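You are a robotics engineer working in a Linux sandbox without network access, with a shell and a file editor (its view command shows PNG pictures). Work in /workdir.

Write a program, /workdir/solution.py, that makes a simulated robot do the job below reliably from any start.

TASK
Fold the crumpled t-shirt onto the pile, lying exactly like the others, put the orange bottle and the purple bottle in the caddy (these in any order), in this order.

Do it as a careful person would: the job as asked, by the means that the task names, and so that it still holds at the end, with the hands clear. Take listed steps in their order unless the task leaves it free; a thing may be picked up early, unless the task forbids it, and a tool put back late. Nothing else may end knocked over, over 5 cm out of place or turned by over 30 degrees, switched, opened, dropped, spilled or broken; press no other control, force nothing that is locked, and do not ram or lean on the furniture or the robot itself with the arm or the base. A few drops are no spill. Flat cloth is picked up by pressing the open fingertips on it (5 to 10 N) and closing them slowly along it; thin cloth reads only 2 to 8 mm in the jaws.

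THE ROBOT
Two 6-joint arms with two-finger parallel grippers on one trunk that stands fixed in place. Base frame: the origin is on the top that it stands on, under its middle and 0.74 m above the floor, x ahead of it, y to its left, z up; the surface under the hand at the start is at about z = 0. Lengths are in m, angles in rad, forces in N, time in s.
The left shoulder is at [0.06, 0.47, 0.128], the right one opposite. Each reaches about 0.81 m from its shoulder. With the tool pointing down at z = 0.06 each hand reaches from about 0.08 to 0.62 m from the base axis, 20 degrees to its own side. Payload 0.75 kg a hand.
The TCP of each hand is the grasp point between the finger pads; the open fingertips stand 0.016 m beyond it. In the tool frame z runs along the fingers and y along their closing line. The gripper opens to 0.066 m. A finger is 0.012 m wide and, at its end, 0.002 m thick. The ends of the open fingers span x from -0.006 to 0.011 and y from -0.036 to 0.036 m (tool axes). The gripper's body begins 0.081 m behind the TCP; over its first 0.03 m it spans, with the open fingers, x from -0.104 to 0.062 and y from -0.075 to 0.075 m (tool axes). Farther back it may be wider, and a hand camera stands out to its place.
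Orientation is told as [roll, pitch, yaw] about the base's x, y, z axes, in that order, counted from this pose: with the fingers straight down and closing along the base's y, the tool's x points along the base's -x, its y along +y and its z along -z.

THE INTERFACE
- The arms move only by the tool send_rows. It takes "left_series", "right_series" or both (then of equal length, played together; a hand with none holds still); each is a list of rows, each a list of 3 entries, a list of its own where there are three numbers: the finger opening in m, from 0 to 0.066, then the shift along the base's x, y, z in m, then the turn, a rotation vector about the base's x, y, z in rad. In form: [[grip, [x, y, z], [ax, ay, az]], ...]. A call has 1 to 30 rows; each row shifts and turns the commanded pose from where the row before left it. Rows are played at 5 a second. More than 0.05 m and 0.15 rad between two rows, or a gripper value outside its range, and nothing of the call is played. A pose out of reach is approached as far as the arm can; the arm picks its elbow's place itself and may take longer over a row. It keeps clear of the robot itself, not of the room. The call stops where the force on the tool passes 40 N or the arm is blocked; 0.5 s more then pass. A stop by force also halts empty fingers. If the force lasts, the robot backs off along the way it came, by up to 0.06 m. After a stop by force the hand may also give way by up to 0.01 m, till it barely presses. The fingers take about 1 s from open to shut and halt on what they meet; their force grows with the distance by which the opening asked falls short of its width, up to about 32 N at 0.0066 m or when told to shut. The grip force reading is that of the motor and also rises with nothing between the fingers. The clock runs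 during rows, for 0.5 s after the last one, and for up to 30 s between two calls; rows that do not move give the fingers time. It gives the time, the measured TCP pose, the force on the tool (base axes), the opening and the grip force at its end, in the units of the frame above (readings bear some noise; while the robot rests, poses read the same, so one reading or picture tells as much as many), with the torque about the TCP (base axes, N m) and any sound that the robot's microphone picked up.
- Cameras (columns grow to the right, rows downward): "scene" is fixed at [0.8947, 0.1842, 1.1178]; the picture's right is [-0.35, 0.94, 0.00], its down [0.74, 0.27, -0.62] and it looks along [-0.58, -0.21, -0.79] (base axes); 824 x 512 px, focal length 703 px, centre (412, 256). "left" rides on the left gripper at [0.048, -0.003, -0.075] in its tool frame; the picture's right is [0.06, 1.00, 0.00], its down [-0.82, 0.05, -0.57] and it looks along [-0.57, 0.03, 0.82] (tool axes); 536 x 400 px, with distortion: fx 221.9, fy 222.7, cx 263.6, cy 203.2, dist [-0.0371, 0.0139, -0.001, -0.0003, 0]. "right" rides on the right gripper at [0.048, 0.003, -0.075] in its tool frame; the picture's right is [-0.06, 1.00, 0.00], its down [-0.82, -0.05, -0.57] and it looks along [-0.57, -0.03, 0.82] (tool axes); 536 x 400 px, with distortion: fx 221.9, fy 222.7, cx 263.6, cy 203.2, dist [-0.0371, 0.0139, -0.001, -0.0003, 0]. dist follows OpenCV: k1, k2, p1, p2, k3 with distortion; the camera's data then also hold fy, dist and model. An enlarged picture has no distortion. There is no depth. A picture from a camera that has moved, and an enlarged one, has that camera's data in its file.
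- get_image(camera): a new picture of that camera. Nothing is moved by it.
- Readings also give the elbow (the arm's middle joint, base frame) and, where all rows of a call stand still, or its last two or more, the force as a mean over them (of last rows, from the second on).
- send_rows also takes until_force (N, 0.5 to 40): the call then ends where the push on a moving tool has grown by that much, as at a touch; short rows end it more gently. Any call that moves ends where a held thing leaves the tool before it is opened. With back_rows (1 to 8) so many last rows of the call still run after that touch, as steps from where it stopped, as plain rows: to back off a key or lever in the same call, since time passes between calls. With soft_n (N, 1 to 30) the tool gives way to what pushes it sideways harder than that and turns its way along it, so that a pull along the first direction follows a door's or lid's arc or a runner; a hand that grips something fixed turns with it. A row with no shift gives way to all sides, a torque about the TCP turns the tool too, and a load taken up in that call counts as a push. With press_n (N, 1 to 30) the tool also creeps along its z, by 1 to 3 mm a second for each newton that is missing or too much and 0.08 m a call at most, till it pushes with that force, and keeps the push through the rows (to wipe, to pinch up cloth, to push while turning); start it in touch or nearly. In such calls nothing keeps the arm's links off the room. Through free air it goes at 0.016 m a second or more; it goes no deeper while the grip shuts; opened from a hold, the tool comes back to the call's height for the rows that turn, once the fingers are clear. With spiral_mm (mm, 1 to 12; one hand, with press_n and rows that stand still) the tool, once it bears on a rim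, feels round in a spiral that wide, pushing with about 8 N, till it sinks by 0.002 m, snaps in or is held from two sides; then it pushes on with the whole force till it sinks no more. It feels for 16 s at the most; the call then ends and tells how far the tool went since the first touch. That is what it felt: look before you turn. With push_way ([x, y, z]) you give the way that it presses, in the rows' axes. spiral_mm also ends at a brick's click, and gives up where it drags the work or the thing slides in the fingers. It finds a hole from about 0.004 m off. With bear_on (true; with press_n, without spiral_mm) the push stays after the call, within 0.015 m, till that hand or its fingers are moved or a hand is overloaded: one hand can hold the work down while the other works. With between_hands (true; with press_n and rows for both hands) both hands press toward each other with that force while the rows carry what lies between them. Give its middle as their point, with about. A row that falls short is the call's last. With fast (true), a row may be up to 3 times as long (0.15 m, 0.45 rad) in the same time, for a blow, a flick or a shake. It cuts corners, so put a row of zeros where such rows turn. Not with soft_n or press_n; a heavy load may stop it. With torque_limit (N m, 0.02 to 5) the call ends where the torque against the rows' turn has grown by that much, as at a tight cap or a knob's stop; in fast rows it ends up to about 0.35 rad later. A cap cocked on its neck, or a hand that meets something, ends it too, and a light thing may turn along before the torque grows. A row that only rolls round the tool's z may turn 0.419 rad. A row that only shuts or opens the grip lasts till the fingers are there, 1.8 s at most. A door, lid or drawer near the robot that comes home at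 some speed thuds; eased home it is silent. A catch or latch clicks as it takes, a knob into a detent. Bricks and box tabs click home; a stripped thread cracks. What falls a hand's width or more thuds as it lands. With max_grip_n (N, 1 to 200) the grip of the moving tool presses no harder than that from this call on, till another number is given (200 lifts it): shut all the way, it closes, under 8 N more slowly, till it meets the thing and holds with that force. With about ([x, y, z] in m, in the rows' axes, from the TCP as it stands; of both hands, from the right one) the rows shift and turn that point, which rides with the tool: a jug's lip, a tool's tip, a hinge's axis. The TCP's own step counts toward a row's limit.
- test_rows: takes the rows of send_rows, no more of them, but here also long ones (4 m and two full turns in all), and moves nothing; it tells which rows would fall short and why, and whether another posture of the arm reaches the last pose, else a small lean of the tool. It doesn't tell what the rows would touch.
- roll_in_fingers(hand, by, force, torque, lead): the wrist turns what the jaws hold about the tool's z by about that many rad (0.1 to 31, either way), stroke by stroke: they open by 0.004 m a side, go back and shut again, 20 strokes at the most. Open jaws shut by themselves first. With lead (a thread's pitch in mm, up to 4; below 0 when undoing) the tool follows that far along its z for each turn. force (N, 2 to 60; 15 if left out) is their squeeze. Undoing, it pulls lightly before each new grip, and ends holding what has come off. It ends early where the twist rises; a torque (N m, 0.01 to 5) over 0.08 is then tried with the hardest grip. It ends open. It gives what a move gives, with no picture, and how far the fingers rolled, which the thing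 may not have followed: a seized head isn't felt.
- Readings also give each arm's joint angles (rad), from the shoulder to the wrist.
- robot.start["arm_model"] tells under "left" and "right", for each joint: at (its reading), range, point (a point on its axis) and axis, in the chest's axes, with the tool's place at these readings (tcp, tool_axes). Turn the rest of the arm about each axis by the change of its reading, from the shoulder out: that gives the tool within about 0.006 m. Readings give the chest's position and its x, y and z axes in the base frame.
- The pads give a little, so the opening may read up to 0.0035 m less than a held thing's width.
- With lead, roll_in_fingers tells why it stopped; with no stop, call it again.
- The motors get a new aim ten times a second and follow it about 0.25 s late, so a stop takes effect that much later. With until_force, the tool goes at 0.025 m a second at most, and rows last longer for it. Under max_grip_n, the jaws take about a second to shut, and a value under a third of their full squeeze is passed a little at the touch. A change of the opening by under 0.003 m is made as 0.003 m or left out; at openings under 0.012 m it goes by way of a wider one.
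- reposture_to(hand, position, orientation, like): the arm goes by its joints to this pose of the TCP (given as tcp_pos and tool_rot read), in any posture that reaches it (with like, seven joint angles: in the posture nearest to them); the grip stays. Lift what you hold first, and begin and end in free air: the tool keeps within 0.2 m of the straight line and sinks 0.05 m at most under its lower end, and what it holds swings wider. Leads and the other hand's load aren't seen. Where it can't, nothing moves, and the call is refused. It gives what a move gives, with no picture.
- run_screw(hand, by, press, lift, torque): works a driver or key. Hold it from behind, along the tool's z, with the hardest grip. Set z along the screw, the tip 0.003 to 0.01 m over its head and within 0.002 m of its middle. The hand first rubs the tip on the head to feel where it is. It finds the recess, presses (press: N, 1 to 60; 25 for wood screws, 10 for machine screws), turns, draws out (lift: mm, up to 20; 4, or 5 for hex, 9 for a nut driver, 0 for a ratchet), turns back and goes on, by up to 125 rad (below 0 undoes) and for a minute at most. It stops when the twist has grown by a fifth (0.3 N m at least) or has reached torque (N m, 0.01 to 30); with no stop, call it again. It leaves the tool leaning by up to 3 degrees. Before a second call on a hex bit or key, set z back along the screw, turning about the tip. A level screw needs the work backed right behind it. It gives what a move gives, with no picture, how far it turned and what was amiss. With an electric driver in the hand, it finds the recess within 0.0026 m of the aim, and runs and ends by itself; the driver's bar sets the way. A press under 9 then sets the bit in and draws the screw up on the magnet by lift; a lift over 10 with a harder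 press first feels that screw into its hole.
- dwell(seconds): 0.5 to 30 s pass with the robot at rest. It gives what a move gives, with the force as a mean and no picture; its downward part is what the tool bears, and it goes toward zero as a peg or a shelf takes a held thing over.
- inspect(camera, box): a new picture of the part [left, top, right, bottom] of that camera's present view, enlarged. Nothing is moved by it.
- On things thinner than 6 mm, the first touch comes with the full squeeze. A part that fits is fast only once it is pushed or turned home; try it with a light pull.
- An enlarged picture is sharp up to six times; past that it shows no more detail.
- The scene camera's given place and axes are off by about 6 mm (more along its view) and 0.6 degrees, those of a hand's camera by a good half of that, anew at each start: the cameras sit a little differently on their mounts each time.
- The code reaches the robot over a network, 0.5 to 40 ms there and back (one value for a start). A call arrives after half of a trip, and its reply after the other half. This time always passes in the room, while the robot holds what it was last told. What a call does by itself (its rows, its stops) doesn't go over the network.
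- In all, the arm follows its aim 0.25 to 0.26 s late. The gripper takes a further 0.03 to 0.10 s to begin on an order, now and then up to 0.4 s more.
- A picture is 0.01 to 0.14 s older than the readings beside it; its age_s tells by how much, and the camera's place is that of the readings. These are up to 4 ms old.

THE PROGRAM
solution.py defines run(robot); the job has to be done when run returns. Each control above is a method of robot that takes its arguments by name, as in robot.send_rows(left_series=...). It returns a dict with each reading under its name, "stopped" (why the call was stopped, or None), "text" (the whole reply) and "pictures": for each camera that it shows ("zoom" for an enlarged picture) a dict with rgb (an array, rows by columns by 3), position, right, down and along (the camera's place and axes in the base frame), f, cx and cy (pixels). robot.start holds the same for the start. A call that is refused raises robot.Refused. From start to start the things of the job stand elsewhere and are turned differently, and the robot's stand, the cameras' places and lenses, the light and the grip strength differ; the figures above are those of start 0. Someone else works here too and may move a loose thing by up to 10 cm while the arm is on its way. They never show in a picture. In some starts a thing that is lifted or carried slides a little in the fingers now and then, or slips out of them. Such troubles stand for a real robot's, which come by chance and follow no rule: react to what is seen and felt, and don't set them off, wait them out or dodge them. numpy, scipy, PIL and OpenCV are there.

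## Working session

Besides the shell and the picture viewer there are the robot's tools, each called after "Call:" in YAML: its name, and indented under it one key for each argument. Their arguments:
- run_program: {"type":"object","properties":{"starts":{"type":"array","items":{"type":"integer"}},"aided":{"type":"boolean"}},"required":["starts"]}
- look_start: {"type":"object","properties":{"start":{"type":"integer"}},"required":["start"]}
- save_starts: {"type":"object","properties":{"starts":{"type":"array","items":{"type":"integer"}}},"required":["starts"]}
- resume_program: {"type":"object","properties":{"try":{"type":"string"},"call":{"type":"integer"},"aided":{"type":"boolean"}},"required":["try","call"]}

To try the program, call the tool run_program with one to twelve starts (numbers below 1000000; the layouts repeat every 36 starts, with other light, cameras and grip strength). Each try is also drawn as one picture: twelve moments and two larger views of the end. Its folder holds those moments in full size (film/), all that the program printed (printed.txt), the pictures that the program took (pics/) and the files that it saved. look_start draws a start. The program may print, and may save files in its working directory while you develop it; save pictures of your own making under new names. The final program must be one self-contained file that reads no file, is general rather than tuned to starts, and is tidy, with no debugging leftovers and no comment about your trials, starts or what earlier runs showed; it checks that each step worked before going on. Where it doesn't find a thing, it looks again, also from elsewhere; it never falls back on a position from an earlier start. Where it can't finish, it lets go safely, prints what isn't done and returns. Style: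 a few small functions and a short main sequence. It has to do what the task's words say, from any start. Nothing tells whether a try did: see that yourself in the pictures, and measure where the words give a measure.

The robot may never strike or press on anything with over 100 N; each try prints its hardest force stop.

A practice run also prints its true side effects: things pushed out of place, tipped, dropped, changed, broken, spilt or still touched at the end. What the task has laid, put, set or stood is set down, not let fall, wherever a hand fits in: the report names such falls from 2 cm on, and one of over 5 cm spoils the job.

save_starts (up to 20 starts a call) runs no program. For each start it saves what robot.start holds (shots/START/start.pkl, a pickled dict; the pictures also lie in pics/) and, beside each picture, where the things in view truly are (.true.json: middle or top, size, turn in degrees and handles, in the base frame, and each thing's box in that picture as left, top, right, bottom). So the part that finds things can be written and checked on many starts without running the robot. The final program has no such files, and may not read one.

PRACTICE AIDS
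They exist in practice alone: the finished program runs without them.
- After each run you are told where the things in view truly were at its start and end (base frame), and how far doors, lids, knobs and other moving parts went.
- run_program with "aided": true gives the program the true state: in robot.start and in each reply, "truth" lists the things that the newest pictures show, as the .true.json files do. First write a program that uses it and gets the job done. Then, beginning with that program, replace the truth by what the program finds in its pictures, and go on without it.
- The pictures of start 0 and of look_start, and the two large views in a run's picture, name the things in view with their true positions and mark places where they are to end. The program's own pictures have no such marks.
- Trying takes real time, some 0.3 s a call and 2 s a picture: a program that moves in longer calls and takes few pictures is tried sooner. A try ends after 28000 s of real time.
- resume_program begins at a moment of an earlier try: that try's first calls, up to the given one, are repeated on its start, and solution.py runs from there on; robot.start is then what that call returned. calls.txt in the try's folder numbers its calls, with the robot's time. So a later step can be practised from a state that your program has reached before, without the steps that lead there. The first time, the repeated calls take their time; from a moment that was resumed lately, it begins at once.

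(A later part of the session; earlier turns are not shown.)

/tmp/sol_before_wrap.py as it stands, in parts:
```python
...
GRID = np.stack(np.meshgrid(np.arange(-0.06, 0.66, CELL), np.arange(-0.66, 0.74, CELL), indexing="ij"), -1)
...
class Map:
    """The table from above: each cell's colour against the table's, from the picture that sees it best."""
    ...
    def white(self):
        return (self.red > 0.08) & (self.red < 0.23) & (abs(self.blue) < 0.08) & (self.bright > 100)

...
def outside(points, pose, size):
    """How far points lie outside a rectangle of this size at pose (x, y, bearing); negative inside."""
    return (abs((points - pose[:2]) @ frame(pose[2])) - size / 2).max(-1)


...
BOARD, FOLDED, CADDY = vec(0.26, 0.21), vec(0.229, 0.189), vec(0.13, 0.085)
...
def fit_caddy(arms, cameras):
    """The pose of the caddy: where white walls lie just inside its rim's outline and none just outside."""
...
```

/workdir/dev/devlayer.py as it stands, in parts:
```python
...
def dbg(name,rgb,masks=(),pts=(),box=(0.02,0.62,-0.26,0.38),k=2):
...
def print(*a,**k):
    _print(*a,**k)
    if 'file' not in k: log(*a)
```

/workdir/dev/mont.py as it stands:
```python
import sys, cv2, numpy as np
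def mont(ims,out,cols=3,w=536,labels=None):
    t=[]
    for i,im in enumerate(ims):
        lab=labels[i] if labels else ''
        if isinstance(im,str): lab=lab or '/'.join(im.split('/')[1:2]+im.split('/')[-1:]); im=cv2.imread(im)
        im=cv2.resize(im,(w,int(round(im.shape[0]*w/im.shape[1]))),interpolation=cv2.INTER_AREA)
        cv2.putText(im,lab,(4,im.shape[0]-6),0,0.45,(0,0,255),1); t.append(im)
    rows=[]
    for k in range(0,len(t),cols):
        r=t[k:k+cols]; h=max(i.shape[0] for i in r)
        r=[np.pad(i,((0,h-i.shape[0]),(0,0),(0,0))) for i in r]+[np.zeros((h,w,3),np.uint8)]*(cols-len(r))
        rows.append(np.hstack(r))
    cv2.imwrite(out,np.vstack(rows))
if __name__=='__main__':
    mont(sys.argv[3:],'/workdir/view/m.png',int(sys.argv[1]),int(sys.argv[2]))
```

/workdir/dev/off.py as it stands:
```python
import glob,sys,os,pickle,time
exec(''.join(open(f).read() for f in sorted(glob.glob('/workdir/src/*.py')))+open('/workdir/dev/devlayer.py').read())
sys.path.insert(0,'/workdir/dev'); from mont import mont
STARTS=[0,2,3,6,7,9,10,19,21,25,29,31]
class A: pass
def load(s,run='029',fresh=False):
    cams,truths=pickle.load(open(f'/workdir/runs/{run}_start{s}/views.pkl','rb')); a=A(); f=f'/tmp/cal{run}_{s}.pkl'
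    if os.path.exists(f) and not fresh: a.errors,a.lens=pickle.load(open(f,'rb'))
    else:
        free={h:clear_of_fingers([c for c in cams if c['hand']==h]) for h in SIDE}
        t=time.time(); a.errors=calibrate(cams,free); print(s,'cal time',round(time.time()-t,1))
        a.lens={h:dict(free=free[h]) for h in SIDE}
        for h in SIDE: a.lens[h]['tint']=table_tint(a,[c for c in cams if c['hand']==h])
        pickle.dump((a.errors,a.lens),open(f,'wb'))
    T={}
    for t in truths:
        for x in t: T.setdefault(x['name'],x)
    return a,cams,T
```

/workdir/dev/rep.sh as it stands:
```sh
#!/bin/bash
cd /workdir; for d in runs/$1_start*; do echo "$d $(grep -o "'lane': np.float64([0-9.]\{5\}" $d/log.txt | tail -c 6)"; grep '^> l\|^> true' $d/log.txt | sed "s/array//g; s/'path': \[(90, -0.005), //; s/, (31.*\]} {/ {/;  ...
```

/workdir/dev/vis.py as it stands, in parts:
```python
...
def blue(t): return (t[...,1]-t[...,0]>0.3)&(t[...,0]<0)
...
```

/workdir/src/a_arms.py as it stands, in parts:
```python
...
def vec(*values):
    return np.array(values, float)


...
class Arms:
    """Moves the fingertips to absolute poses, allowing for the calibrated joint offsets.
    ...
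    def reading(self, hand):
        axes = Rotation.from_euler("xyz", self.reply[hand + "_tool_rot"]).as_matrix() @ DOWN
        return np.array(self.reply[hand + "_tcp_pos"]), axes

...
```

Call:
run_program:
  starts: [266,285,269,262,274,277]
  aided: true

```text
start 266: the program ran to its end; ended at 274 s after 215 calls; force stops 0; side effects: none; picture: runs/063_start266/film.png
truly, at the start (base frame, m): painting t-shirt middle [0.217, 0.073, 0.032], its own corners (two of the hem, then the upper outer ends) [[0.288, 0.11, 0.001], [0.225, 0.073, 0.001], [0.131, 0.144, 0.001], [0.299, 0.026, 0.001]], the middle of its top edge [0.131, 0.059, 0.005], 21% lying open; orange bottle middle [0.362, -0.279, 0.044], turned 124.0 degrees; paint caddy top [0.208, -0.322, 0.004], turned 75.0 degrees; purple bottle middle [0.314, -0.393, 0.044], turned 63.0 degrees; folded t-shirt middle [0.335, 0.422, 0.039], turned 72.0 degrees; folded t-shirt middle [0.328, 0.423, 0.018], turned 70.0 degrees; shirt board middle [0.33, 0.421, 0.004], turned 71.0 degrees; caddy middle [0.208, -0.322, 0.02], turned 75.0 degrees
truly, at the end (base frame, m): painting t-shirt middle [0.232, 0.242, 0.028], its own corners (two of the hem, then the upper outer ends) [[0.268, 0.125, 0.003], [0.291, 0.243, 0.01], [0.254, 0.303, 0.016], [0.201, 0.281, 0.001]], the middle of its top edge [0.259, 0.183, 0.049], 18% lying open; orange bottle middle [0.215, -0.293, 0.048], turned 179.0 degrees; paint caddy top [0.208, -0.322, 0.004], turned 75.0 degrees; purple bottle middle [0.2, -0.348, 0.048], turned -4.0 degrees; folded t-shirt middle [0.335, 0.422, 0.039], turned 72.0 degrees; folded t-shirt middle [0.328, 0.423, 0.018], turned 70.0 degrees; caddy middle [0.208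, -0.322, 0.02], turned 75.0 degrees; shirt board middle [0.33, 0.421, 0.004], turned 71.0 degrees
Looking again: the cloth is not in the fingers
Looking again: the shirt is not to be seen
Looking again: the shirt is not to be seen
Not done: folding the shirt onto the pile: the shirt is not to be seen
Looking again: a move was cut short (stopped in row 6 (right hand): the held thing left the tool; the commanded pose is now the measured one)
Looking again: a move was cut short (stopped in row 6 (right hand): the held thing left the tool; the commanded pose is now the measured one)

start 285: the program ran to its end; ended at 352 s after 222 calls; force stops 0; side effects: none; picture: runs/063_start285/film.png
truly, at the start (base frame, m): painting t-shirt middle [0.276, 0.149, 0.032], its own corners (two of the hem, then the upper outer ends) [[0.35, 0.119, 0.001], [0.28, 0.143, 0.001], [0.273, 0.26, 0.001], [0.293, 0.056, 0.001]], the middle of its top edge [0.209, 0.205, 0.005], 21% lying open; orange bottle middle [0.411, -0.157, 0.044], turned 93.0 degrees; paint caddy top [0.259, -0.178, 0.004], turned 111.0 degrees; purple bottle middle [0.379, -0.256, 0.044], turned 118.0 degrees; caddy middle [0.259, -0.178, 0.02], turned 111.0 degrees
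truly, at the end (base frame, m): painting t-shirt middle [0.36, 0.522, 0.061], its own corners (two of the hem, then the upper outer ends) [[0.315, 0.48, 0.053], [0.276, 0.572, 0.052], [0.316, 0.498, 0.051], [0.32, 0.479, 0.065]], the middle of its top edge [0.233, 0.51, 0.051], 30% lying open; orange bottle middle [0.268, -0.201, 0.048], turned -169.0 degrees; purple bottle middle [0.248, -0.149, 0.048], turned -101.0 degrees; folded t-shirt middle [0.341, 0.531, 0.039], turned 93.0 degrees; folded t-shirt middle [0.33, 0.529, 0.018], turned 91.0 degrees; caddy middle [0.259, -0.178, 0.02], turned 111.0 degrees; shirt board middle [0.336, 0.529, 0.004], turned 92.0 degrees

start 269: the program ran to its end; ended at 398 s after 261 calls; force stops 0; side effects: none; picture: runs/063_start269/film.png
truly, at the start (base frame, m): painting t-shirt middle [0.232, 0.045, 0.032], its own corners (two of the hem, then the upper outer ends) [[0.308, 0.021, 0.001], [0.237, 0.04, 0.001], [0.221, 0.156, 0.001], [0.257, -0.046, 0.001]], the middle of its top edge [0.161, 0.096, 0.005], 21% lying open; orange bottle middle [0.369, -0.221, 0.044], turned 26.0 degrees; paint caddy top [0.236, -0.239, 0.004], turned 76.0 degrees; purple bottle middle [0.33, -0.324, 0.044], turned -83.0 degrees; folded t-shirt middle [0.335, 0.479, 0.039], turned 108.0 degrees; folded t-shirt middle [0.328, 0.472, 0.018], turned 106.0 degrees; shirt board middle [0.333, 0.475, 0.004], turned 107.0 degrees; caddy middle [0.236, -0.239, 0.02], turned 76.0 degrees
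truly, at the end (base frame, m): painting t-shirt middle [0.368, 0.482, 0.061], its own corners (two of the hem, then the upper outer ends) [[0.3, 0.446, 0.052], [0.292, 0.54, 0.052], [0.321, 0.476, 0.058], [0.307, 0.421, 0.061]], the middle of its top edge [0.238, 0.475, 0.051], 31% lying open; orange bottle middle [0.228, -0.265, 0.048], turned 102.0 degrees; paint caddy top [0.236, -0.239, 0.004], turned 76.0 degrees; purple bottle middle [0.243, -0.208, 0.048], turned 2.0 degrees; folded t-shirt middle [0.346, 0.486, 0.039], turned 91.0 degrees; folded t-shirt middle [0.337, 0.485, 0.018], turned 90.0 degrees; caddy middle [0.236, -0.239, 0.02], turned 76.0 degrees; shirt board middle [0.341, 0.483, 0.004], turned 90.0 degrees
Looking again: the cloth can't be pinched up
Not done: putting the orange bottle in the caddy: the caddy is not to be seen

start 262: the program ran to its end; ended at 367 s after 223 calls; force stops 0; side effects: none; picture: runs/063_start262/film.png
truly, at the start (base frame, m): painting t-shirt middle [0.348, 0.175, 0.032], its own corners (two of the hem, then the upper outer ends) [[0.419, 0.212, 0.001], [0.356, 0.175, 0.001], [0.262, 0.246, 0.001], [0.43, 0.128, 0.001]], the middle of its top edge [0.262, 0.162, 0.005], 21% lying open; orange bottle middle [0.442, -0.206, 0.044], turned 46.0 degrees; paint caddy top [0.269, -0.187, 0.004], turned 123.0 degrees; purple bottle middle [0.426, -0.299, 0.044], turned -87.0 degrees; caddy middle [0.269, -0.187, 0.02], turned 123.0 degrees
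truly, at the end (base frame, m): painting t-shirt middle [0.37, 0.524, 0.063], its own corners (two of the hem, then the upper outer ends) [[0.336, 0.449, 0.057], [0.307, 0.569, 0.053], [0.339, 0.511, 0.053], [0.334, 0.477, 0.058]], the middle of its top edge [0.239, 0.528, 0.051], 29% lying open; orange bottle middle [0.248, -0.16, 0.048], turned 139.0 degrees; paint caddy top [0.269, -0.187, 0.004], turned 123.0 degrees; purple bottle middle [0.279, -0.209, 0.048], turned 16.0 degrees; folded t-shirt middle [0.347, 0.52, 0.039], turned 94.0 degrees; folded t-shirt middle [0.336, 0.517, 0.018], turned 92.0 degrees; caddy middle [0.269, -0.187, 0.02], turned 123.0 degrees; shirt board middle [0.343, 0.517, 0.004], turned 92.0 degrees

start 274: the program ran to its end; ended at 355 s after 224 calls; force stops 0; side effects: none; picture: runs/063_start274/film.png
truly, at the start (base frame, m): painting t-shirt middle [0.35, 0.122, 0.032], its own corners (two of the hem, then the upper outer ends) [[0.428, 0.105, 0.001], [0.355, 0.117, 0.001], [0.328, 0.231, 0.001], [0.383, 0.033, 0.001]], the middle of its top edge [0.274, 0.166, 0.005], 21% lying open; orange bottle middle [0.408, -0.17, 0.044], turned 96.0 degrees; paint caddy top [0.25, -0.266, 0.004], turned 79.0 degrees; purple bottle middle [0.372, -0.309, 0.044], turned 160.0 degrees; caddy middle [0.25, -0.266, 0.02], turned 79.0 degrees
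truly, at the end (base frame, m): painting t-shirt middle [0.362, 0.541, 0.062], its own corners (two of the hem, then the upper outer ends) [[0.305, 0.48, 0.054], [0.273, 0.59, 0.051], [0.32, 0.509, 0.054], [0.349, 0.467, 0.065]], the middle of its top edge [0.234, 0.542, 0.052], 30% lying open; orange bottle middle [0.243, -0.292, 0.048], turned 154.0 degrees; paint caddy top [0.25, -0.266, 0.004], turned 79.0 degrees; purple bottle middle [0.256, -0.234, 0.048], turned -132.0 degrees; caddy middle [0.25, -0.266, 0.02], turned 79.0 degrees; folded t-shirt middle [0.337, 0.536, 0.039], turned 97.0 degrees; folded t-shirt middle [0.327, 0.53, 0.018], turned 96.0 degrees; shirt board middle [0.332, 0.533, 0.004], turned 96.0 degrees

start 277: the program ran to its end; ended at 375 s after 240 calls; force stops 0; side effects: none; picture: runs/063_start277/film.png
truly, at the start (base frame, m): painting t-shirt middle [0.14, 0.128, 0.032], its own corners (two of the hem, then the upper outer ends) [[0.212, 0.161, 0.001], [0.147, 0.128, 0.001], [0.058, 0.203, 0.001], [0.219, 0.076, 0.001]], the middle of its top edge [0.053, 0.119, 0.005], 20% lying open; orange bottle middle [0.336, -0.13, 0.044], turned -177.0 degrees; paint caddy top [0.132, -0.25, 0.004], turned 97.0 degrees; purple bottle middle [0.28, -0.255, 0.044], turned 136.0 degrees; caddy middle [0.132, -0.25, 0.02], turned 97.0 degrees
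truly, at the end (base frame, m): painting t-shirt middle [0.344, 0.532, 0.061], its own corners (two of the hem, then the upper outer ends) [[0.291, 0.479, 0.053], [0.279, 0.582, 0.056], [0.292, 0.574, 0.056], [0.305, 0.458, 0.063]], the middle of its top edge [0.21, 0.538, 0.051], 31% lying open; orange bottle middle [0.135, -0.275, 0.048], turned -101.0 degrees; paint caddy top [0.132, -0.25, 0.004], turned 97.0 degrees; purple bottle middle [0.13, -0.219, 0.048], turned -147.0 degrees; folded t-shirt middle [0.311, 0.535, 0.039], turned 90.0 degrees; folded t-shirt middle [0.302, 0.536, 0.018], turned 88.0 degrees; shirt board middle [0.306, 0.533, 0.004], turned 88.0 degrees; caddy middle [0.132, -0.25, 0.02], turned 97.0 degrees
```

```bash
cd /workdir; grep -v '^bottle' runs/063_start266/log.txt | sed -n '1,50p' | cut -c1-260 | grep -n -A14 'shirt_outline' | head -50; dev/rep.sh 063; echo; tail -32 runs/063_start269/log.txt | cut -c1-200
```

```text
24:[43] shirt_outline.look:426 t=47.0 w=82 | l [216 262 288] F[-2  2 -3] g0.066 | r [ 221 -120  289] F[-2 -4 -3] g0.0658 
25-   truth [[0.288, 0.11, 0.001], [0.225, 0.073, 0.001], [0.131, 0.144, 0.001], [0.299, 0.026, 0.001]] neck [0.131, 0.059, 0.005] top 0.111 corners [[0.33, 0.069, 0.004], [0.125, 0.161, 0.009], [0.108, 0.072, 0.002], [0.323, 0.012, 0.003]]
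26-[46] spread_by_cuffs.pinch:859 t=50.1 w=89 | l [135 115  19] F[ 0 -2  2] g0.0317 | r [303  14  18] F[1 1 2] g0.0319 
27-[47] spread_by_cuffs.pinch:860 t=51.0 w=97 | l [132 115   5] F[ 0 -1  3] g0.0317 | r [304  15   5] F[-4 -7  6] g0.0319 
28-[48] spread_by_cuffs.pinch:861 t=57.1 w=192 | l [134 113   1] F[ 0 -2 10] g0.0038 | r [300  21   4] F[-1  1  8] g0.0019 
29-[49] fold_shirt.spread_by_cuffs:911 t=60.7 w=237 | l [242 247 369] F[ 0  0 -4] g0.0038 | r [ 247 -190  367] F[ 0  0 -2] g0.0 
30-Looking again: the cloth is not in the fingers
31-[50] __exit__.trying:211 t=62.2 w=251 | l [242 247 370] F[ 0  0 -3] g0.0038 | r [ 247 -190  368] F[ 0  1 -2] g0.0 
32-[51] trying.let_go:198 t=76.3 w=391 | l [239 251  39] F[0 0 4] g0.0038 
33-[52] trying.let_go:201 t=77.9 w=420 | l [238 251  38] F[1 1 3] g0.0655 | r [ 247 -191  372] F[2 2 2] g0.066 
34-[53] let_go.rise:187 t=79.0 w=432 | l [237 251 162] F[ 0  0 -2] g0.066 
35:[54] shirt_outline.look:426 t=82.2 w=447 | l [221 261 291] F[ 0 -1 -3] g0.066 | r [ 218 -124  297] F[0 1 2] g0.066 
36:[57] shirt_outline.look:426 t=83.4 w=450 | l [218 263 354] F[-2  1 -4] g0.066 | r [ 219 -117  344] F[-2 -4 -4] g0.066 
37-Looking again: the shirt is not to be seen
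38-[60] __exit__.trying:211 t=85.1 w=453 | l [218 263 355] F[-2  2 -4] g0.066 | r [ 219 -117  345] F[-1 -3 -4] g0.066 
39-[61] trying.let_go:201 t=85.8 w=454 | l [218 263 355] F[-2  2 -4] g0.066 | r [ 219 -117  345] F[-1 -3 -3] g0.066 
40:[62] shirt_outline.look:426 t=86.9 w=455 | l [218 262 291] F[ 3 -2  4] g0.066 | r [ 218 -115  286] F[2 4 2] g0.066 
41:[65] shirt_outline.look:426 t=88.2 w=457 | l [217 262 347] F[-1  2 -4] g0.066 | r [ 217 -119  352] F[-2 -4 -4] g0.066 
42-Looking again: the shirt is not to be seen
43-[68] __exit__.trying:211 t=89.8 w=460 | l [217 262 348] F[-2  2 -3] g0.066 | r [ 217 -119  353] F[-3 -3 -4] g0.066 
44-[69] trying.let_go:201 t=90.5 w=461 | l [217 262 348] F[ 0  1 -3] g0.066 | r [ 217 -119  353] F[-1 -3 -3] g0.066 
45:[70] shirt_outline.look:426 t=92.1 w=462 | l [308 269 292] F[ 0 -1  2] g0.066 | r [ 310 -209  289] F[3 3 4] g0.066 
46:[73] shirt_outline.look:426 t=93.3 w=465 | l [309 192 284] F[-3  4 -3] g0.066 | r [ 308 -131  290] F[-3 -4 -4] g0.066 
47:[76] shirt_outline.look:426 t=94.8 w=468 | l [313 265 347] F[ 0 -1 -2] g0.066 | r [ 313 -207  344] F[ 0  0 -3] g0.066 
48:[79] shirt_outline.look:426 t=96.0 w=470 | l [311 193 355] F[-3  4 -5] g0.066 | r [ 308 -133  356] F[-3 -4 -4] g0.066 
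49-Not done: folding the shirt onto the pile: the shirt is not to be seen
50-[82] run.do:1157 t=97.7 w=473 | l [311 192 355] F[-3  4 -4] g0.066 | r [ 309 -133  356] F[-1 -2 -2] g0.066 
runs/063_start262 0.065
> lay 0.07500000000000008 [ 0.334 0.27 -11.678] [-0.112 -0.093 0.112 0.093] [0.072 0.003]
> true corners [[-101, -75], [-88, 100], [112, 89], [123, -84]] neck [-106, 15] hem [[-15, -71, 57], [-36, 51, 53]] top 0.085 open 0.3
> laid [0.001 0.001 0.864] [-0.12 -0.092 0.127 0.107] [0.055 0.009]
runs/063_start266 
runs/063_start269 
> lay 0.07900000000000008 [ 0.324 0.268 -10.713] [-0.11 -0.093 0.11 0.093] [0.07 0.002]
> true corners [[-91, 89], [-88, -104], [115, 86], [116, -91]] neck [-107, -8] hem [[-46, -39, 52], [-53, 55, 52]] top 0.087 open 0.31
> laid [ 0.002 -0.001 1.039] [-0.122 -0.104 0.126 0.099] [0.053 0. ]
runs/063_start274 
> lay 0.07500000000000008 [ 0.31 0.255 -12.923] [-0.111 -0.093 0.111 0.093] [0.071 0.001]
> true corners [[-94, -71], [-90, 107], [113, 78], [118, -90]] neck [-102, 19] hem [[-39, -51, 54], [-56, 61, 51]] top 0.091 open 0.3
> laid [ 0.002 -0.001 0.609] [-0.117 -0.098 0.132 0.108] [0.054 0.013]
runs/063_start277 
> lay 0.08200000000000009 [ 0.283 0.259 -10.662] [-0.11 -0.092 0.11 0.092] [0.07 0.003]
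> true corners [[-101, -54], [-97, 92], [112, 93], [116, -102]] neck [-101, 2] hem [[-19, -57, 53], [-32, 47, 56]] top 0.088 open 0.3
> laid [ 0.004 -0.001 1.362] [-0.115 -0.1 0.129 0.1 ] [0.048 0.006]
runs/063_start285 0.081
> lay 0.06700000000000007 [ 0.291 0.293 -23.424] [-0.113 -0.092 0.113 0.092] [0.072 0.003]
> true corners [[-103, 85], [-92, -93], [105, 84], [123, -87]] neck [-109, -15] hem [[-28, -49, 52], [-63, 45, 52]] top 0.086 open 0.31
> laid [-0.002 -0.001 0.006] [-0.127 -0.106 0.133 0.092] [ 0.054 -0.002]

[217] find_caddy.look:426 t=340.0 w=1569 | r [ 189 -242  223] F[ 0  0 -3] g0.0656 
[219] find_caddy.look:426 t=342.8 w=1573 | r [ 221 -277  225] F[2 3 1] g0.0656 
[221] find_bottle.look:426 t=344.6 w=1577 | r [ 221 -272  165] F[0 0 3] g0.0656 
[223] find_bottle.look:426 t=345.7 w=1579 | r [ 236 -216  131] F[-2 -4 -1] g0.0656 
bottle purple [ 0.238 -0.212] [ 0.24  -0.202]
[225] find_caddy.look:426 t=348.6 w=1583 | r [ 188 -239  214] F[-1  0 -3] g0.0656 
[227] find_caddy.look:426 t=351.3 w=1586 | r [ 220 -279  225] F[1 2 0] g0.0656 
[229] find_bottle.look:426 t=354.3 w=1590 | r [ 369 -343  160] F[-4 -2 -1] g0.0656 
[231] find_bottle.look:426 t=355.4 w=1593 | r [ 431 -324  135] F[-5 -2 -1] g0.0656 
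bottle orange [ 0.43  -0.321] [ 0.43  -0.322]
[233] carry_bottle.grip_bottle:724 t=356.3 w=1594 | r [ 435 -321  127] F[0 0 3] g0.0656 
[234] carry_bottle.grip_bottle:725 t=357.6 w=1596 | r [ 429 -320   34] F[1 0 1] g0.0656 
[235] carry_bottle.grip_bottle:726 t=359.4 w=1597 | r [ 428 -320   33] F[0 0 4] g0.0364 
[236] stow_bottle.carry_bottle:755 t=362.8 w=1601 | r [ 227 -267  102] F[3 2 0] g0.0364 
[237] stow_bottle.carry_bottle:757 t=363.7 w=1602 | r [ 223 -267  101] F[3 3 0] g0.0364 
below 0 626
[239] stow_bottle.set_bottle_down:733 t=364.8 w=1604 | r [ 225 -265   53] F[1 1 1] g0.0364 
[240] stow_bottle.set_bottle_down:734 t=366.4 w=1606 | r [ 224 -265   38] F[ 0 -1 11] g0.0364 
[241] stow_bottle.set_bottle_down:735 t=367.3 w=1607 | r [ 224 -265   37] F[0 1 3] g0.0564 
[242] stow_bottle.set_bottle_down:736 t=368.6 w=1608 | r [ 221 -268  137] F[ 0  0 -3] g0.0564 
[243] find_caddy.look:426 t=371.3 w=1610 | r [ 189 -242  223] F[-1  0 -3] g0.0653 
[245] find_caddy.look:426 t=374.1 w=1613 | r [ 222 -278  223] F[2 4 2] g0.0653 
[247] find_caddy.look:426 t=377.3 w=1616 | r [ 320 -600  219] F[-4  2 -2] g0.0653 
[249] find_caddy.look:426 t=380.1 w=1619 | r [ 358 -643  218] F[-4  2 -3] g0.0653 
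[251] find_caddy.look:426 t=383.4 w=1623 | r [ 477 -266  221] F[-7 -3 -4] g0.0653 
[253] find_caddy.look:426 t=386.1 w=1626 | r [ 513 -302  219] F[-8 -3 -4] g0.0653 
[255] find_caddy.look:426 t=389.8 w=1630 | r [571  -5 213] F[-6 -7 -2] g0.0653 
[257] find_caddy.look:426 t=392.6 w=1632 | r [605 -41 221] F[4 4 3] g0.0653 
Not done: putting the orange bottle in the caddy: the caddy is not to be seen
[259] run.do:1157 t=394.6 w=1635 | l [279 420 251] F[0 0 0] g0.066 | r [605 -41 220] F[4 3 2] g0.0653 
[260] do.let_go:201 t=395.4 w=1636 | l [279 420 251] F[-1  0  0] g0.066 | r [605 -41 220] F[4 3 3] g0.0653 
[261] do.rest:192 t=397.9 w=1637 | r [ 284 -299  260] F[3 3 2] g0.0653 
```

```bash
cd /workdir && for d in runs/063_start* runs/053_start*; do echo $d; grep -A8 'spread_by_cuffs\|pinch' $d/log.txt | grep 'pinch.move\|spread_by_cuffs.move' | head -7 | awk '{print}' | sed -n '3,4p' | cut -c1-200; done
```

```text
runs/063_start262
runs/063_start266
runs/063_start269
runs/063_start274
runs/063_start277
runs/063_start285
runs/053_start180
runs/053_start184
runs/053_start187
runs/053_start192
runs/053_start197
runs/053_start199
runs/053_start205
runs/053_start209
runs/053_start211
runs/053_start213
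runs/053_start215
runs/053_start249
```

```bash
cd /workdir && for d in runs/063_start* runs/053_start* runs/052_start*; do echo "$d $(grep -m1 'truth' $d/log.txt | sed 's/neck.*//; s/.*\], \[\(.*\)\], \[\(.*\)\]\] /L \1 R \2/')"; grep 'spread_by_cuffs' $d/log.txt | head -4 | tail -2 | sed 's/.*w=[0-9]* /     /' | tr '\n' ' '; echo; done; python3 dev/mont.py 3 530 runs/063_start266/top045.png runs/063_start269/pics/$(ls runs/063_start269/pics | grep right.png | tail -9 | head -1) runs/063_start269/pics/$(ls runs/063_start269/pics | grep right.png | tail -8 | head -1)  runs/063_start269/pics/$(ls runs/063_start269/pics | grep right.png | tail -7 | head -1) runs/063_start266/film/04*.png runs/063_start266/film/03*.png
```

```text
runs/063_start262 L 0.262, 0.246, 0.001 R 0.43, 0.128, 0.001
     | l [273 223   1] F[ 1 -1  9] g0.0055 | r [441 123   9] F[-3 -3  8] g0.0021       | l [240 327 371] F[ 0  0 -2] g0.0049 | r [ 246 -108  361] F[ 0  2 -1] g0.002  
runs/063_start266 L 0.131, 0.144, 0.001 R 0.299, 0.026, 0.001
     | l [134 113   1] F[ 0 -2 10] g0.0038 | r [300  21   4] F[-1  1  8] g0.0019       | l [242 247 369] F[ 0  0 -4] g0.0038 | r [ 247 -190  367] F[ 0  0 -2] g0.0  
runs/063_start269 L 0.221, 0.156, 0.001 R 0.257, -0.046, 0.001
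     | l [212 142   2] F[0 1 9] g0.0041 | r [253 -50   2] F[-1 -2  9] g0.0048       | l [243 272 370] F[ 1 -2 -2] g0.0041 | r [ 243 -160  364] F[ 0  2 -2] g0.0031  
runs/063_start274 L 0.328, 0.231, 0.001 R 0.383, 0.033, 0.001
     | l [316 214   2] F[ 2 -3  8] g0.005 | r [381  31   3] F[-4 -5  8] g0.0036       | l [242 249 370] F[-1 -1 -4] g0.005 | r [ 243 -186  363] F[-1  1 -3] g0.0036  
runs/063_start277 L 0.058, 0.203, 0.001 R 0.219, 0.076, 0.001
     | l [ 57 172   2] F[ 0 -3 10] g0.0041 | r [222  72   0] F[1 4 8] g0.0041       | l [242 261 371] F[-2  0 -4] g0.0039 | r [ 246 -174  368] F[-2  3 -4] g0.0039  
runs/063_start285 L 0.273, 0.26, 0.001 R 0.293, 0.056, 0.001
     | l [261 246   1] F[ 0 -1  9] g0.0047 | r [297  54  -4] F[2 6 8] g0.0034       | l [241 344 373] F[-1  0 -2] g0.0047 | r [239 -89 367] F[-1  1 -2] g0.0031  
runs/053_start180 L 0.267, 0.207, 0.001 R 0.322, 0.009, 0.001
     | l [258 188   3] F[ 0  1 10] g0.0039 | r [324   5   3] F[2 2 8] g0.0047       | l [242 335 372] F[ 0 -1 -2] g0.0039 | r [243 -98 365] F[ 1  3 -1] g0.0043  
runs/053_start184 L 0.223, 0.099, 0.001 R 0.347, -0.065, 0.001
     | l [223  76   2] F[ 1 -3  9] g0.0039 | r [349 -72   2] F[-2  0 10] g0.0025       | l [241 249 369] F[ 0 -1 -3] g0.0039 | r [ 244 -187  366] F[ 1  1 -3] g0.0025  
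runs/053_start187 L 0.203, 0.275, 0.001 R 0.297, 0.093, 0.001
     | l [204 254   3] F[-1  0 10] g0.0041 | r [303  91   5] F[1 5 8] g0.0038       | l [244 285 372] F[ 1 -1 -2] g0.0038 | r [ 246 -151  366] F[-1  2 -4] g0.0035  
runs/053_start192 L 0.251, 0.282, 0.001 R 0.272, 0.078, 0.001
     | l [235 267   1] F[0 0 8] g0.0055 | r [267  66   0] F[ 0 -2  9] g0.0036       | l [242 282 370] F[ 0  0 -2] g0.0053 | r [ 240 -149  367] F[1 3 1] g0.0034  
runs/053_start197 L 0.221, 0.156, 0.001 R 0.257, -0.046, 0.001
     | l [210 141   2] F[ 0 -1  9] g0.0042 | r [255 -51   4] F[-2 -3 10] g0.0027       | l [242 273 373] F[ 1 -2 -3] g0.0042 | r [ 242 -159  366] F[ 0  1 -2] g0.0027  
runs/053_start199 L 0.221, 0.315, 0.001 R 0.288, 0.121, 0.001
     | l [203 295   0] F[-1 -1  8] g0.0053 | r [284 121   4] F[0 0 9] g0.0042       | l [243 253 370] F[-1  0 -4] g0.005 | r [ 242 -184  366] F[ 0  2 -2] g0.0039  
runs/053_start205 L 0.058, 0.203, 0.001 R 0.219, 0.076, 0.001
     | l [ 59 175   2] F[-1 -2  8] g0.0043 | r [224  77   3] F[ 0  4 11] g0.0033       | l [241 259 374] F[-1  0 -4] g0.004 | r [ 245 -175  367] F[ 0  2 -4] g0.003  
runs/053_start209 L 0.159, 0.285, 0.001 R 0.314, 0.15, 0.001
     | l [160 261   2] F[ 0 -1  9] g0.004 | r [314 148   4] F[-1 -1  7] g0.0027       | l [240 246 371] F[ 0  0 -2] g0.004 | r [ 246 -187  365] F[ 0  1 -2] g0.0025  
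runs/053_start211 L 0.29, 0.313, 0.001 R 0.322, 0.11, 0.001
     | l [275 299   2] F[0 0 8] g0.0041 | r [316 114   3] F[ 1  4 10] g0.0029       | l [240 315 373] F[-1  0 -3] g0.0038 | r [ 245 -116  366] F[ 0 -1 -3] g0.0026  
runs/053_start213 L 0.273, 0.26, 0.001 R 0.293, 0.056, 0.001
     | l [258 247   2] F[-2  0  7] g0.004 | r [296  56  -1] F[ 0  0 11] g0.0034       | l [243 344 374] F[ 1 -1 -3] g0.004 | r [244 -93 365] F[ 1  2 -1] g0.0034  
runs/053_start215 L 0.267, 0.189, 0.001 R 0.29, -0.015, 0.001
     | l [247 174   3] F[ 0 -1  9] g0.0048 | r [287 -22   1] F[-1 -2  8] g0.0032       | l [242 321 373] F[ 0 -1 -2] g0.0048 | r [ 240 -111  364] F[ 0  1 -3] g0.0032  
runs/053_start249 L 0.273, 0.26, 0.001 R 0.293, 0.056, 0.001
     | l [262 246   1] F[ 0 -1  9] g0.0046 | r [293  58  -3] F[-1  0  7] g0.0049       | l [241 342 371] F[ 1 -2 -3] g0.0046 | r [245 -92 367] F[2 2 0] g0.0044  
runs/052_start147 L 0.304, 0.171, 0.001 R 0.418, 0.001, 0.001
     | l [304 148   2] F[ 1 -2  8] g0.0041 | r [420   1   3] F[1 2 9] g0.0043       | l [242 248 370] F[ 0  0 -3] g0.0038 | r [ 246 -189  370] F[ 1  1 -3] g0.0041  
runs/052_start152 L 0.331, 0.26, 0.001 R 0.382, 0.061, 0.001
     | l [320 244   2] F[ 0 -1  8] g0.0055 | r [380  62   3] F[-1  1  8] g0.0032       | l [242 296 369] F[ 0 -1 -2] g0.0053 | r [ 246 -142  367] F[ 0  0 -4] g0.0032  
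runs/052_start153 L 0.29, 0.152, 0.001 R 0.443, 0.014, 0.001
     | l [289 126   1] F[1 0 9] g0.0052 | r [444  12   6] F[0 2 8] g0.0036       | l [241 247 369] F[ 0 -2 -2] g0.005 | r [ 245 -188  368] F[ 0  1 -3] g0.002  
runs/052_start158 L 0.131, 0.144, 0.001 R 0.299, 0.026, 0.001
     | l [136 117   0] F[ 0 -2  8] g0.0042 | r [301  23   5] F[-1  2 13] g0.0       | r [306  20  22] F[2 4 1] g0.0321  
runs/052_start161 L 0.221, 0.156, 0.001 R 0.257, -0.046, 0.001
     | l [206 138   3] F[ 0 -2  8] g0.0051 | r [254 -52   3] F[1 2 8] g0.0032       | l [241 272 369] F[ 0 -1 -2] g0.005 | r [ 243 -162  366] F[ 0  2 -4] g0.0032  
runs/052_start164 L 0.271, 0.071, 0.001 R 0.377, -0.105, 0.001
     | l [268  52   1] F[ 0 -2  9] g0.0042 | r [ 375 -111    4] F[-3 -3 10] g0.0036       | l [245 247 370] F[ 1 -2 -2] g0.0042 | r [ 244 -186  369] F[ 0  1 -2] g0.0033  
runs/052_start167 L 0.325, 0.197, 0.001 R 0.38, -0.001, 0.001
     | l [315 173   3] F[-1  2  9] g0.0055 | r [379  -9   3] F[2 3 8] g0.0037       | l [241 245 369] F[ 1 -1 -2] g0.0053 | r [ 243 -187  368] F[ 1  2 -1] g0.0035  
runs/052_start169 L 0.058, 0.203, 0.001 R 0.219, 0.076, 0.001
     | l [ 60 178   2] F[ 1 -1  8] g0.0053 | r [220  74   2] F[0 0 8] g0.0048       | l [239 259 371] F[ 0  0 -4] g0.0051 | r [ 247 -174  367] F[ 1  1 -3] g0.0024  
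runs/052_start173 L 0.159, 0.285, 0.001 R 0.314, 0.15, 0.001
     | l [160 258   1] F[ 1 -3 10] g0.0041 | r [314 151   4] F[1 2 8] g0.0038       | l [241 248 371] F[ 0  0 -4] g0.0041 | r [ 246 -188  368] F[ 0  1 -2] g0.0035  
runs/052_start175 L 0.29, 0.313, 0.001 R 0.322, 0.11, 0.001
     | l [271 296   2] F[0 0 8] g0.0043 | r [314 105   5] F[-2 -3 10] g0.0034       | l [243 314 371] F[ 0 -1 -3] g0.0043 | r [ 246 -120  362] F[ 0  1 -3] g0.0034  
runs/052_start177 L 0.272, 0.26, 0.001 R 0.293, 0.056, 0.001
     | l [257 247   2] F[-1 -2  9] g0.0056 | r [290  57  -6] F[-1 -1  8] g0.002       | l [243 342 372] F[ 0 -1 -3] g0.0052 | r [242 -91 366] F[0 4 0] g0.002  
runs/052_start179 L 0.267, 0.189, 0.001 R 0.29, -0.015, 0.001
     | l [252 174   3] F[ 0 -2  7] g0.0043 | r [285 -18   3] F[ 1  2 10] g0.0027       | l [241 325 371] F[ 0 -1 -2] g0.0043 | r [ 240 -108  364] F[ 0  1 -2] g0.0027  
```

View /workdir/view/m.png

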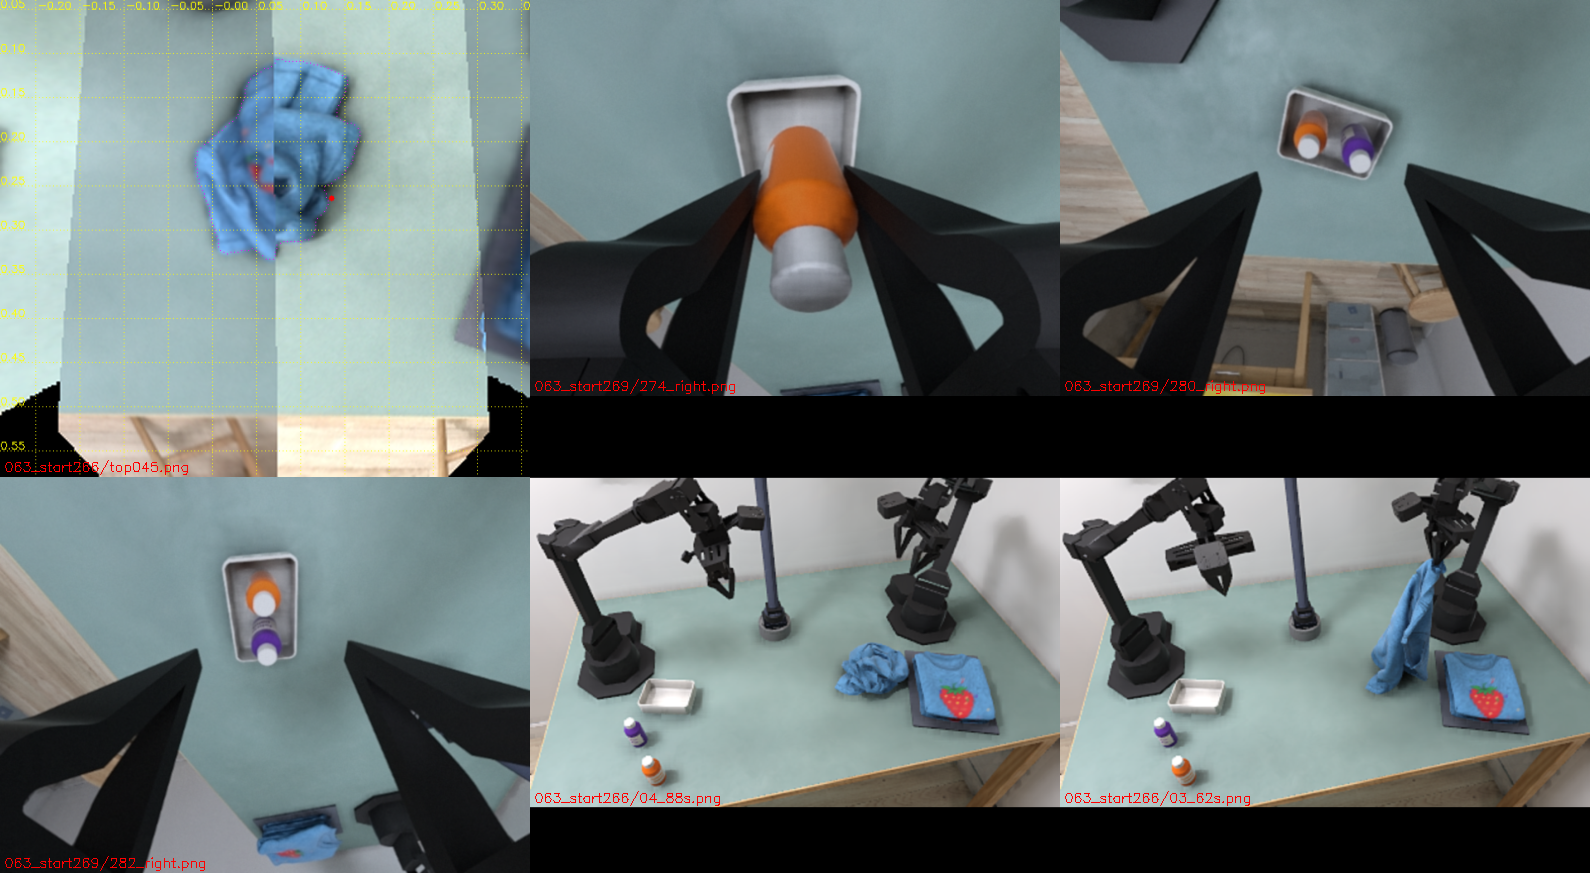

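```bash
cd /workdir && for d in runs/063_start* runs/053_start* ; do echo "$d"; grep -A3 '^fold left right' $d/log.txt | head -4 | sed 's/.*w=[0-9]* /     /' | sed -n '1p;4p'; done; grep -B3 -A32 "can't be pinched" runs/063_start269/log.txt | cut -c1-220
```

```text
runs/063_start262
fold left right [0.513 0.011] 4.085616662889082 0.372 0.15581221584049718
     | l [373 233   1] F[ 2 -3  9] g0.0025 | r [133 141   8] F[-1 -2  7] g0.0021 
runs/063_start266
runs/063_start269
fold left right [ 0.515 -0.002] -0.06616142437156969 0.372 0.1515784196023041
     | l [390 203   3] F[0 0 9] g0.0034 | r [145 153   3] F[0 5 6] g0.0 
runs/063_start274
fold left right [ 0.52  -0.013] -0.7328131005377727 0.372 0.15435697789055108
     | l [397 225   3] F[ 0 -2  7] g0.0018 | r [152 148   3] F[ 2  8 10] g0.0022 
runs/063_start277
fold left right [0.522 0.009] 2.452140443832987 0.372 0.14730759945387345
     | l [391 183   5] F[-1  0  8] g0.0062 | r [146 143   1] F[0 0 7] g0.0021 
runs/063_start285
fold left right [0.518 0.017] 3.929685382607092 0.372 0.16099426033932834
     | l [378 244   0] F[ 1 -2  8] g0.0025 | r [137 158  -4] F[ 0  6 11] g0.0022 
runs/053_start180
fold left right [0.512 0.023] 2.1475853155260367 0.372 0.15876200407695465
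     | l [380 247   3] F[ 1 -2  6] g0.0023 | r [134 173   3] F[ 0 -6  7] g0.002 
runs/053_start184
runs/053_start187
runs/053_start192
fold left right [ 0.515 -0.008] -0.8680516537794705 0.372 0.15248226911976048
     | l [393 184   3] F[-1 -1  9] g0.0034 | r [145 152   1] F[1 4 7] g0.0 
runs/053_start197
fold left right [ 0.515 -0.01 ] 1.245364092715003 0.372 0.15811434437865332
     | l [387 177   4] F[ 0  0 11] g0.0032 | r [140 145   7] F[ 0  6 10] g0.0021 
runs/053_start199
runs/053_start205
fold left right [0.52  0.007] 1.1324435043115009 0.372 0.14852175734234738
     | l [394 176   4] F[ 1 -4 10] g0.004 | r [146 152   4] F[ 1  5 10] g0.002 
runs/053_start209
fold left right [ 0.518 -0.012] 2.017539962574256 0.372 0.1592863194415688
     | l [386 187   3] F[-1  2  9] g0.0032 | r [141 137   0] F[0 4 9] g0.002 
runs/053_start211
fold left right [0.513 0.01 ] -0.8721168944810803 0.372 0.14845680793740532
     | l [392 237   2] F[ 0 -1  7] g0.0022 | r [145 167   2] F[ 1  4 10] g0.0019 
runs/053_start213
fold left right [0.518 0.018] 2.6086349188301834 0.372 0.15515006371043155
     | l [383 245   2] F[-1  0  6] g0.0021 | r [138 159   0] F[0 4 8] g0.0019 
runs/053_start215
fold left right [0.516 0.004] 1.7816674542427997 0.372 0.15961768225664835
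     | l [384 238   1] F[ 1 -1  6] g0.0018 | r [141 158   2] F[-1  3 10] g0.0018 
runs/053_start249
fold left right [0.521 0.018] 0.992321727262896 0.372 0.15040323707256845
     | l [394 254   0] F[ 0 -2  7] g0.0025 | r [148 165  -3] F[ 0  6 10] g0.0021 
[100] fold_in.pinch:860 t=134.9 w=593 | l [390 206   5] F[-1 -1  3] g0.0364 | r [142 153   7] F[0 9 8] g0.0354 
[101] fold_in.pinch:861 t=137.1 w=607 | l [390 203   3] F[0 0 9] g0.0034 | r [145 153   3] F[0 5 6] g0.0 
[102] pinch.rise:187 t=137.8 w=613 | r [144 149  17] F[ 0  0 -3] g0.0 
Looking again: the cloth can't be pinched up
[103] __exit__.trying:211 t=139.3 w=624 | l [390 203   3] F[-1  0  8] g0.0034 | r [144 149  20] F[ 1  4 -3] g0.0 
[104] trying.let_go:198 t=140.0 w=629 | l [390 204   3] F[-2  1  8] g0.0034 
[105] trying.let_go:201 t=141.5 w=637 | l [392 208   3] F[ 0  1 10] g0.0656 | r [145 149  21] F[ 1  8 -2] g0.066 
[106] let_go.rise:187 t=142.9 w=641 | l [389 208 154] F[ 0  0 -3] g0.066 | r [147 155 169] F[ 0  0 -2] g0.066 
[107] shirt_outline.look:426 t=146.3 w=644 | l [312 234 293] F[ 0 -1 -2] g0.066 | r [ 311 -245  308] F[ 1  1 -2] g0.066 
[110] shirt_outline.look:426 t=147.5 w=647 | l [309 161 296] F[-2  3 -2] g0.066 | r [ 307 -164  296] F[-2 -3 -3] g0.066 
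   truth [[0.081, -0.021, 0.014], [0.082, 0.166, 0.002], [0.407, 0.238, 0.01], [0.447, -0.058, 0.015]] neck [0.499, 0.01, 0.002] top 0.029 corners [[0.484, -0.095, 0.013], [0.427, 0.22, 0.008], [0.082, 0.166, 0.002], [0.
fold left left [0.515 0.006] 0.9923220560070756 0.372 0.16857372136263943
[113] fold_in.rest:192 t=150.0 w=652 | r [ 281 -294  252] F[4 4 3] g0.066 
[114] fold_in.pinch:859 t=153.9 w=656 | l [141 170  21] F[1 0 1] g0.036 
[115] fold_in.pinch:860 t=155.1 w=658 | l [139 168   3] F[ 1 -1  1] g0.036 
[116] fold_in.pinch:861 t=157.0 w=669 | l [139 163   2] F[ 1 -2  9] g0.002 
[117] fold_in.carry_over:886 t=159.9 w=684 | l [143  41  16] F[0 3 2] g0.002 
[118] fold_in.unroll:878 t=161.0 w=690 | l [141  30  19] F[0 2 0] g0.016 
[119] fold_in.unroll:879 t=162.9 w=699 | l [145 -19  37] F[-1  5  0] g0.0595 
[120] fold_in.unroll:880 t=164.0 w=700 | l [143 -31 119] F[ 0 -1 -3] g0.0595 
[121] look.rise:187 t=164.8 w=702 | l [141 -33 150] F[ 1 -1 -3] g0.0595 
[122] shirt_outline.look:426 t=168.1 w=705 | l [312 243 302] F[ 0  0 -2] g0.0656 | r [ 308 -237  289] F[-3 -3 -5] g0.066 
[125] shirt_outline.look:426 t=169.2 w=707 | l [308 167 296] F[-2  3 -2] g0.0656 | r [ 310 -153  289] F[-3 -5 -4] g0.066 
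   truth [[0.073, -0.007, 0.014], [0.085, 0.022, 0.012], [0.363, 0.218, 0.011], [0.438, -0.056, 0.015]] neck [0.493, 0.012, 0.002] top 0.029 corners [[0.435, 0.164, 0.011], [0.074, 0.09, 0.008], [0.071, -0.067, 0.002], [
fold left left [0.507 0.008] 1.2805157125379676 0.125 0.1990096448129011
[128] fold_in.rest:192 t=171.7 w=711 | r [ 283 -297  253] F[3 3 2] g0.066 
[129] fold_in.pinch:859 t=175.6 w=715 | l [376 206  15] F[ 0 -1  2] g0.0357 
[130] fold_in.pinch:860 t=176.5 w=722 | l [378 204   5] F[ 0 -1  3] g0.0357 
[131] fold_in.pinch:861 t=178.4 w=734 | l [379 200   2] F[ 0 -2  9] g0.0024 
[132] fold_in.carry_over:886 t=182.0 w=762 | l [380  42  23] F[-1  3  0] g0.0024 
[133] fold_in.unroll:878 t=183.1 w=768 | l [382  33  28] F[-4  6 -1] g0.0156 
[134] fold_in.unroll:879 t=185.0 w=777 | l [382 -17  43] F[-3  4  0] g0.0595 
[135] fold_in.unroll:880 t=186.1 w=778 | l [385 -27 131] F[-2  3 -2] g0.0595 
[136] shirt_outline.look:426 t=189.5 w=781 | l [311 241 300] F[ 5 -3  2] g0.0656 | r [ 308 -235  289] F[-3 -2 -3] g0.066 
[139] shirt_outline.look:426 t=190.6 w=784 | l [306 172 292] F[-3  2 -2] g0.0656 | r [ 310 -152  289] F[-3 -4 -4] g0.066 
   truth [[0.073, -0.007, 0.014], [0.087, 0.021, 0.016], [0.362, 0.006, 0.021], [0.439, -0.052, 0.015]] neck [0.491, 0.015, 0.002] top 0.035 corners [[0.488, 0.094, 0.01], [0.074, 0.09, 0.009], [0.071, -0.067, 0.002], [0
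```

```bash
cd /workdir && cat > /tmp/rec.py <<'EOF'
exec(open('/workdir/dev/off.py').read())
import json
def recorded(d):
    """call number -> camera dict for every get_image call of a dev run"""
    calls=[l.split() for l in open(d+'/calls.txt')]
    pics=sorted(f for f in glob.glob(d+'/pics/*.png') if not f.split('/')[-1].startswith('000') and f.endswith(('left.png','right.png')))
    ns=[int(c[0]) for c in calls if c[3]=='get_image']
    assert len(ns)==len(pics),(len(ns),len(pics))
    return dict(zip(ns,pics))
def arms_at(d,n):
    a=Arms.__new__(Arms); a.__dict__.update(pickle.load(open(f'{d}/st/{n}.pkl','rb'))[0]); return a
def cam_at(d,n,R=None):
    f=(R or recorded(d))[n]; c=json.load(open(f[:-3]+'json')); hand=f.split('_')[-1][:-4]
    c={k:np.array(v) if isinstance(v,list) else v for k,v in c.items()}
    return dict(c,rgb=cv2.imread(f)[...,::-1].copy(),hand=hand,pose=arms_at(d,n).reading(hand))
EOF
cat > /tmp/cad.py <<'EOF'
exec(open('/tmp/rec.py').read())
d='runs/063_start269'; a=arms_at(d,246); cams=[cam_at(d,n) for n in (244,246)]
print(fit_caddy(a,cams))
ims=[]
for c in cams:
    v=Map(a,[c],0.04); im=v.rgb.copy(); ims.append(dbg(None,im,box=(0.1,0.6,-0.66,0.0),k=2)[...,::-1]); im[v.white()&v.seen]=(255,0,0); ims.append(dbg(None,im,box=(0.1,0.6,-0.66,0.0),k=2)[...,::-1])
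    m=abs(outside(GRID,vec(0.236,-0.239,76),CADDY)+0.005)<0.003
    print(np.percentile(v.red[m],[10,50,90]),np.percentile(v.blue[m],[10,50,90]),np.percentile(v.bright[m],[10,50,90]))
mont([np.ascontiguousarray(i) for i in ims],'view/m.png',2,660)
EOF
python3 /tmp/cad.py
```

```text
[  0.368  -0.598 -87.   ]
[0.133 0.163 0.248] [-0.033  0.015  0.04 ] [ 65. 115. 166.]
[0.112 0.161 0.214] [-0.005  0.017  0.032] [ 81.  124.  194.3]
```

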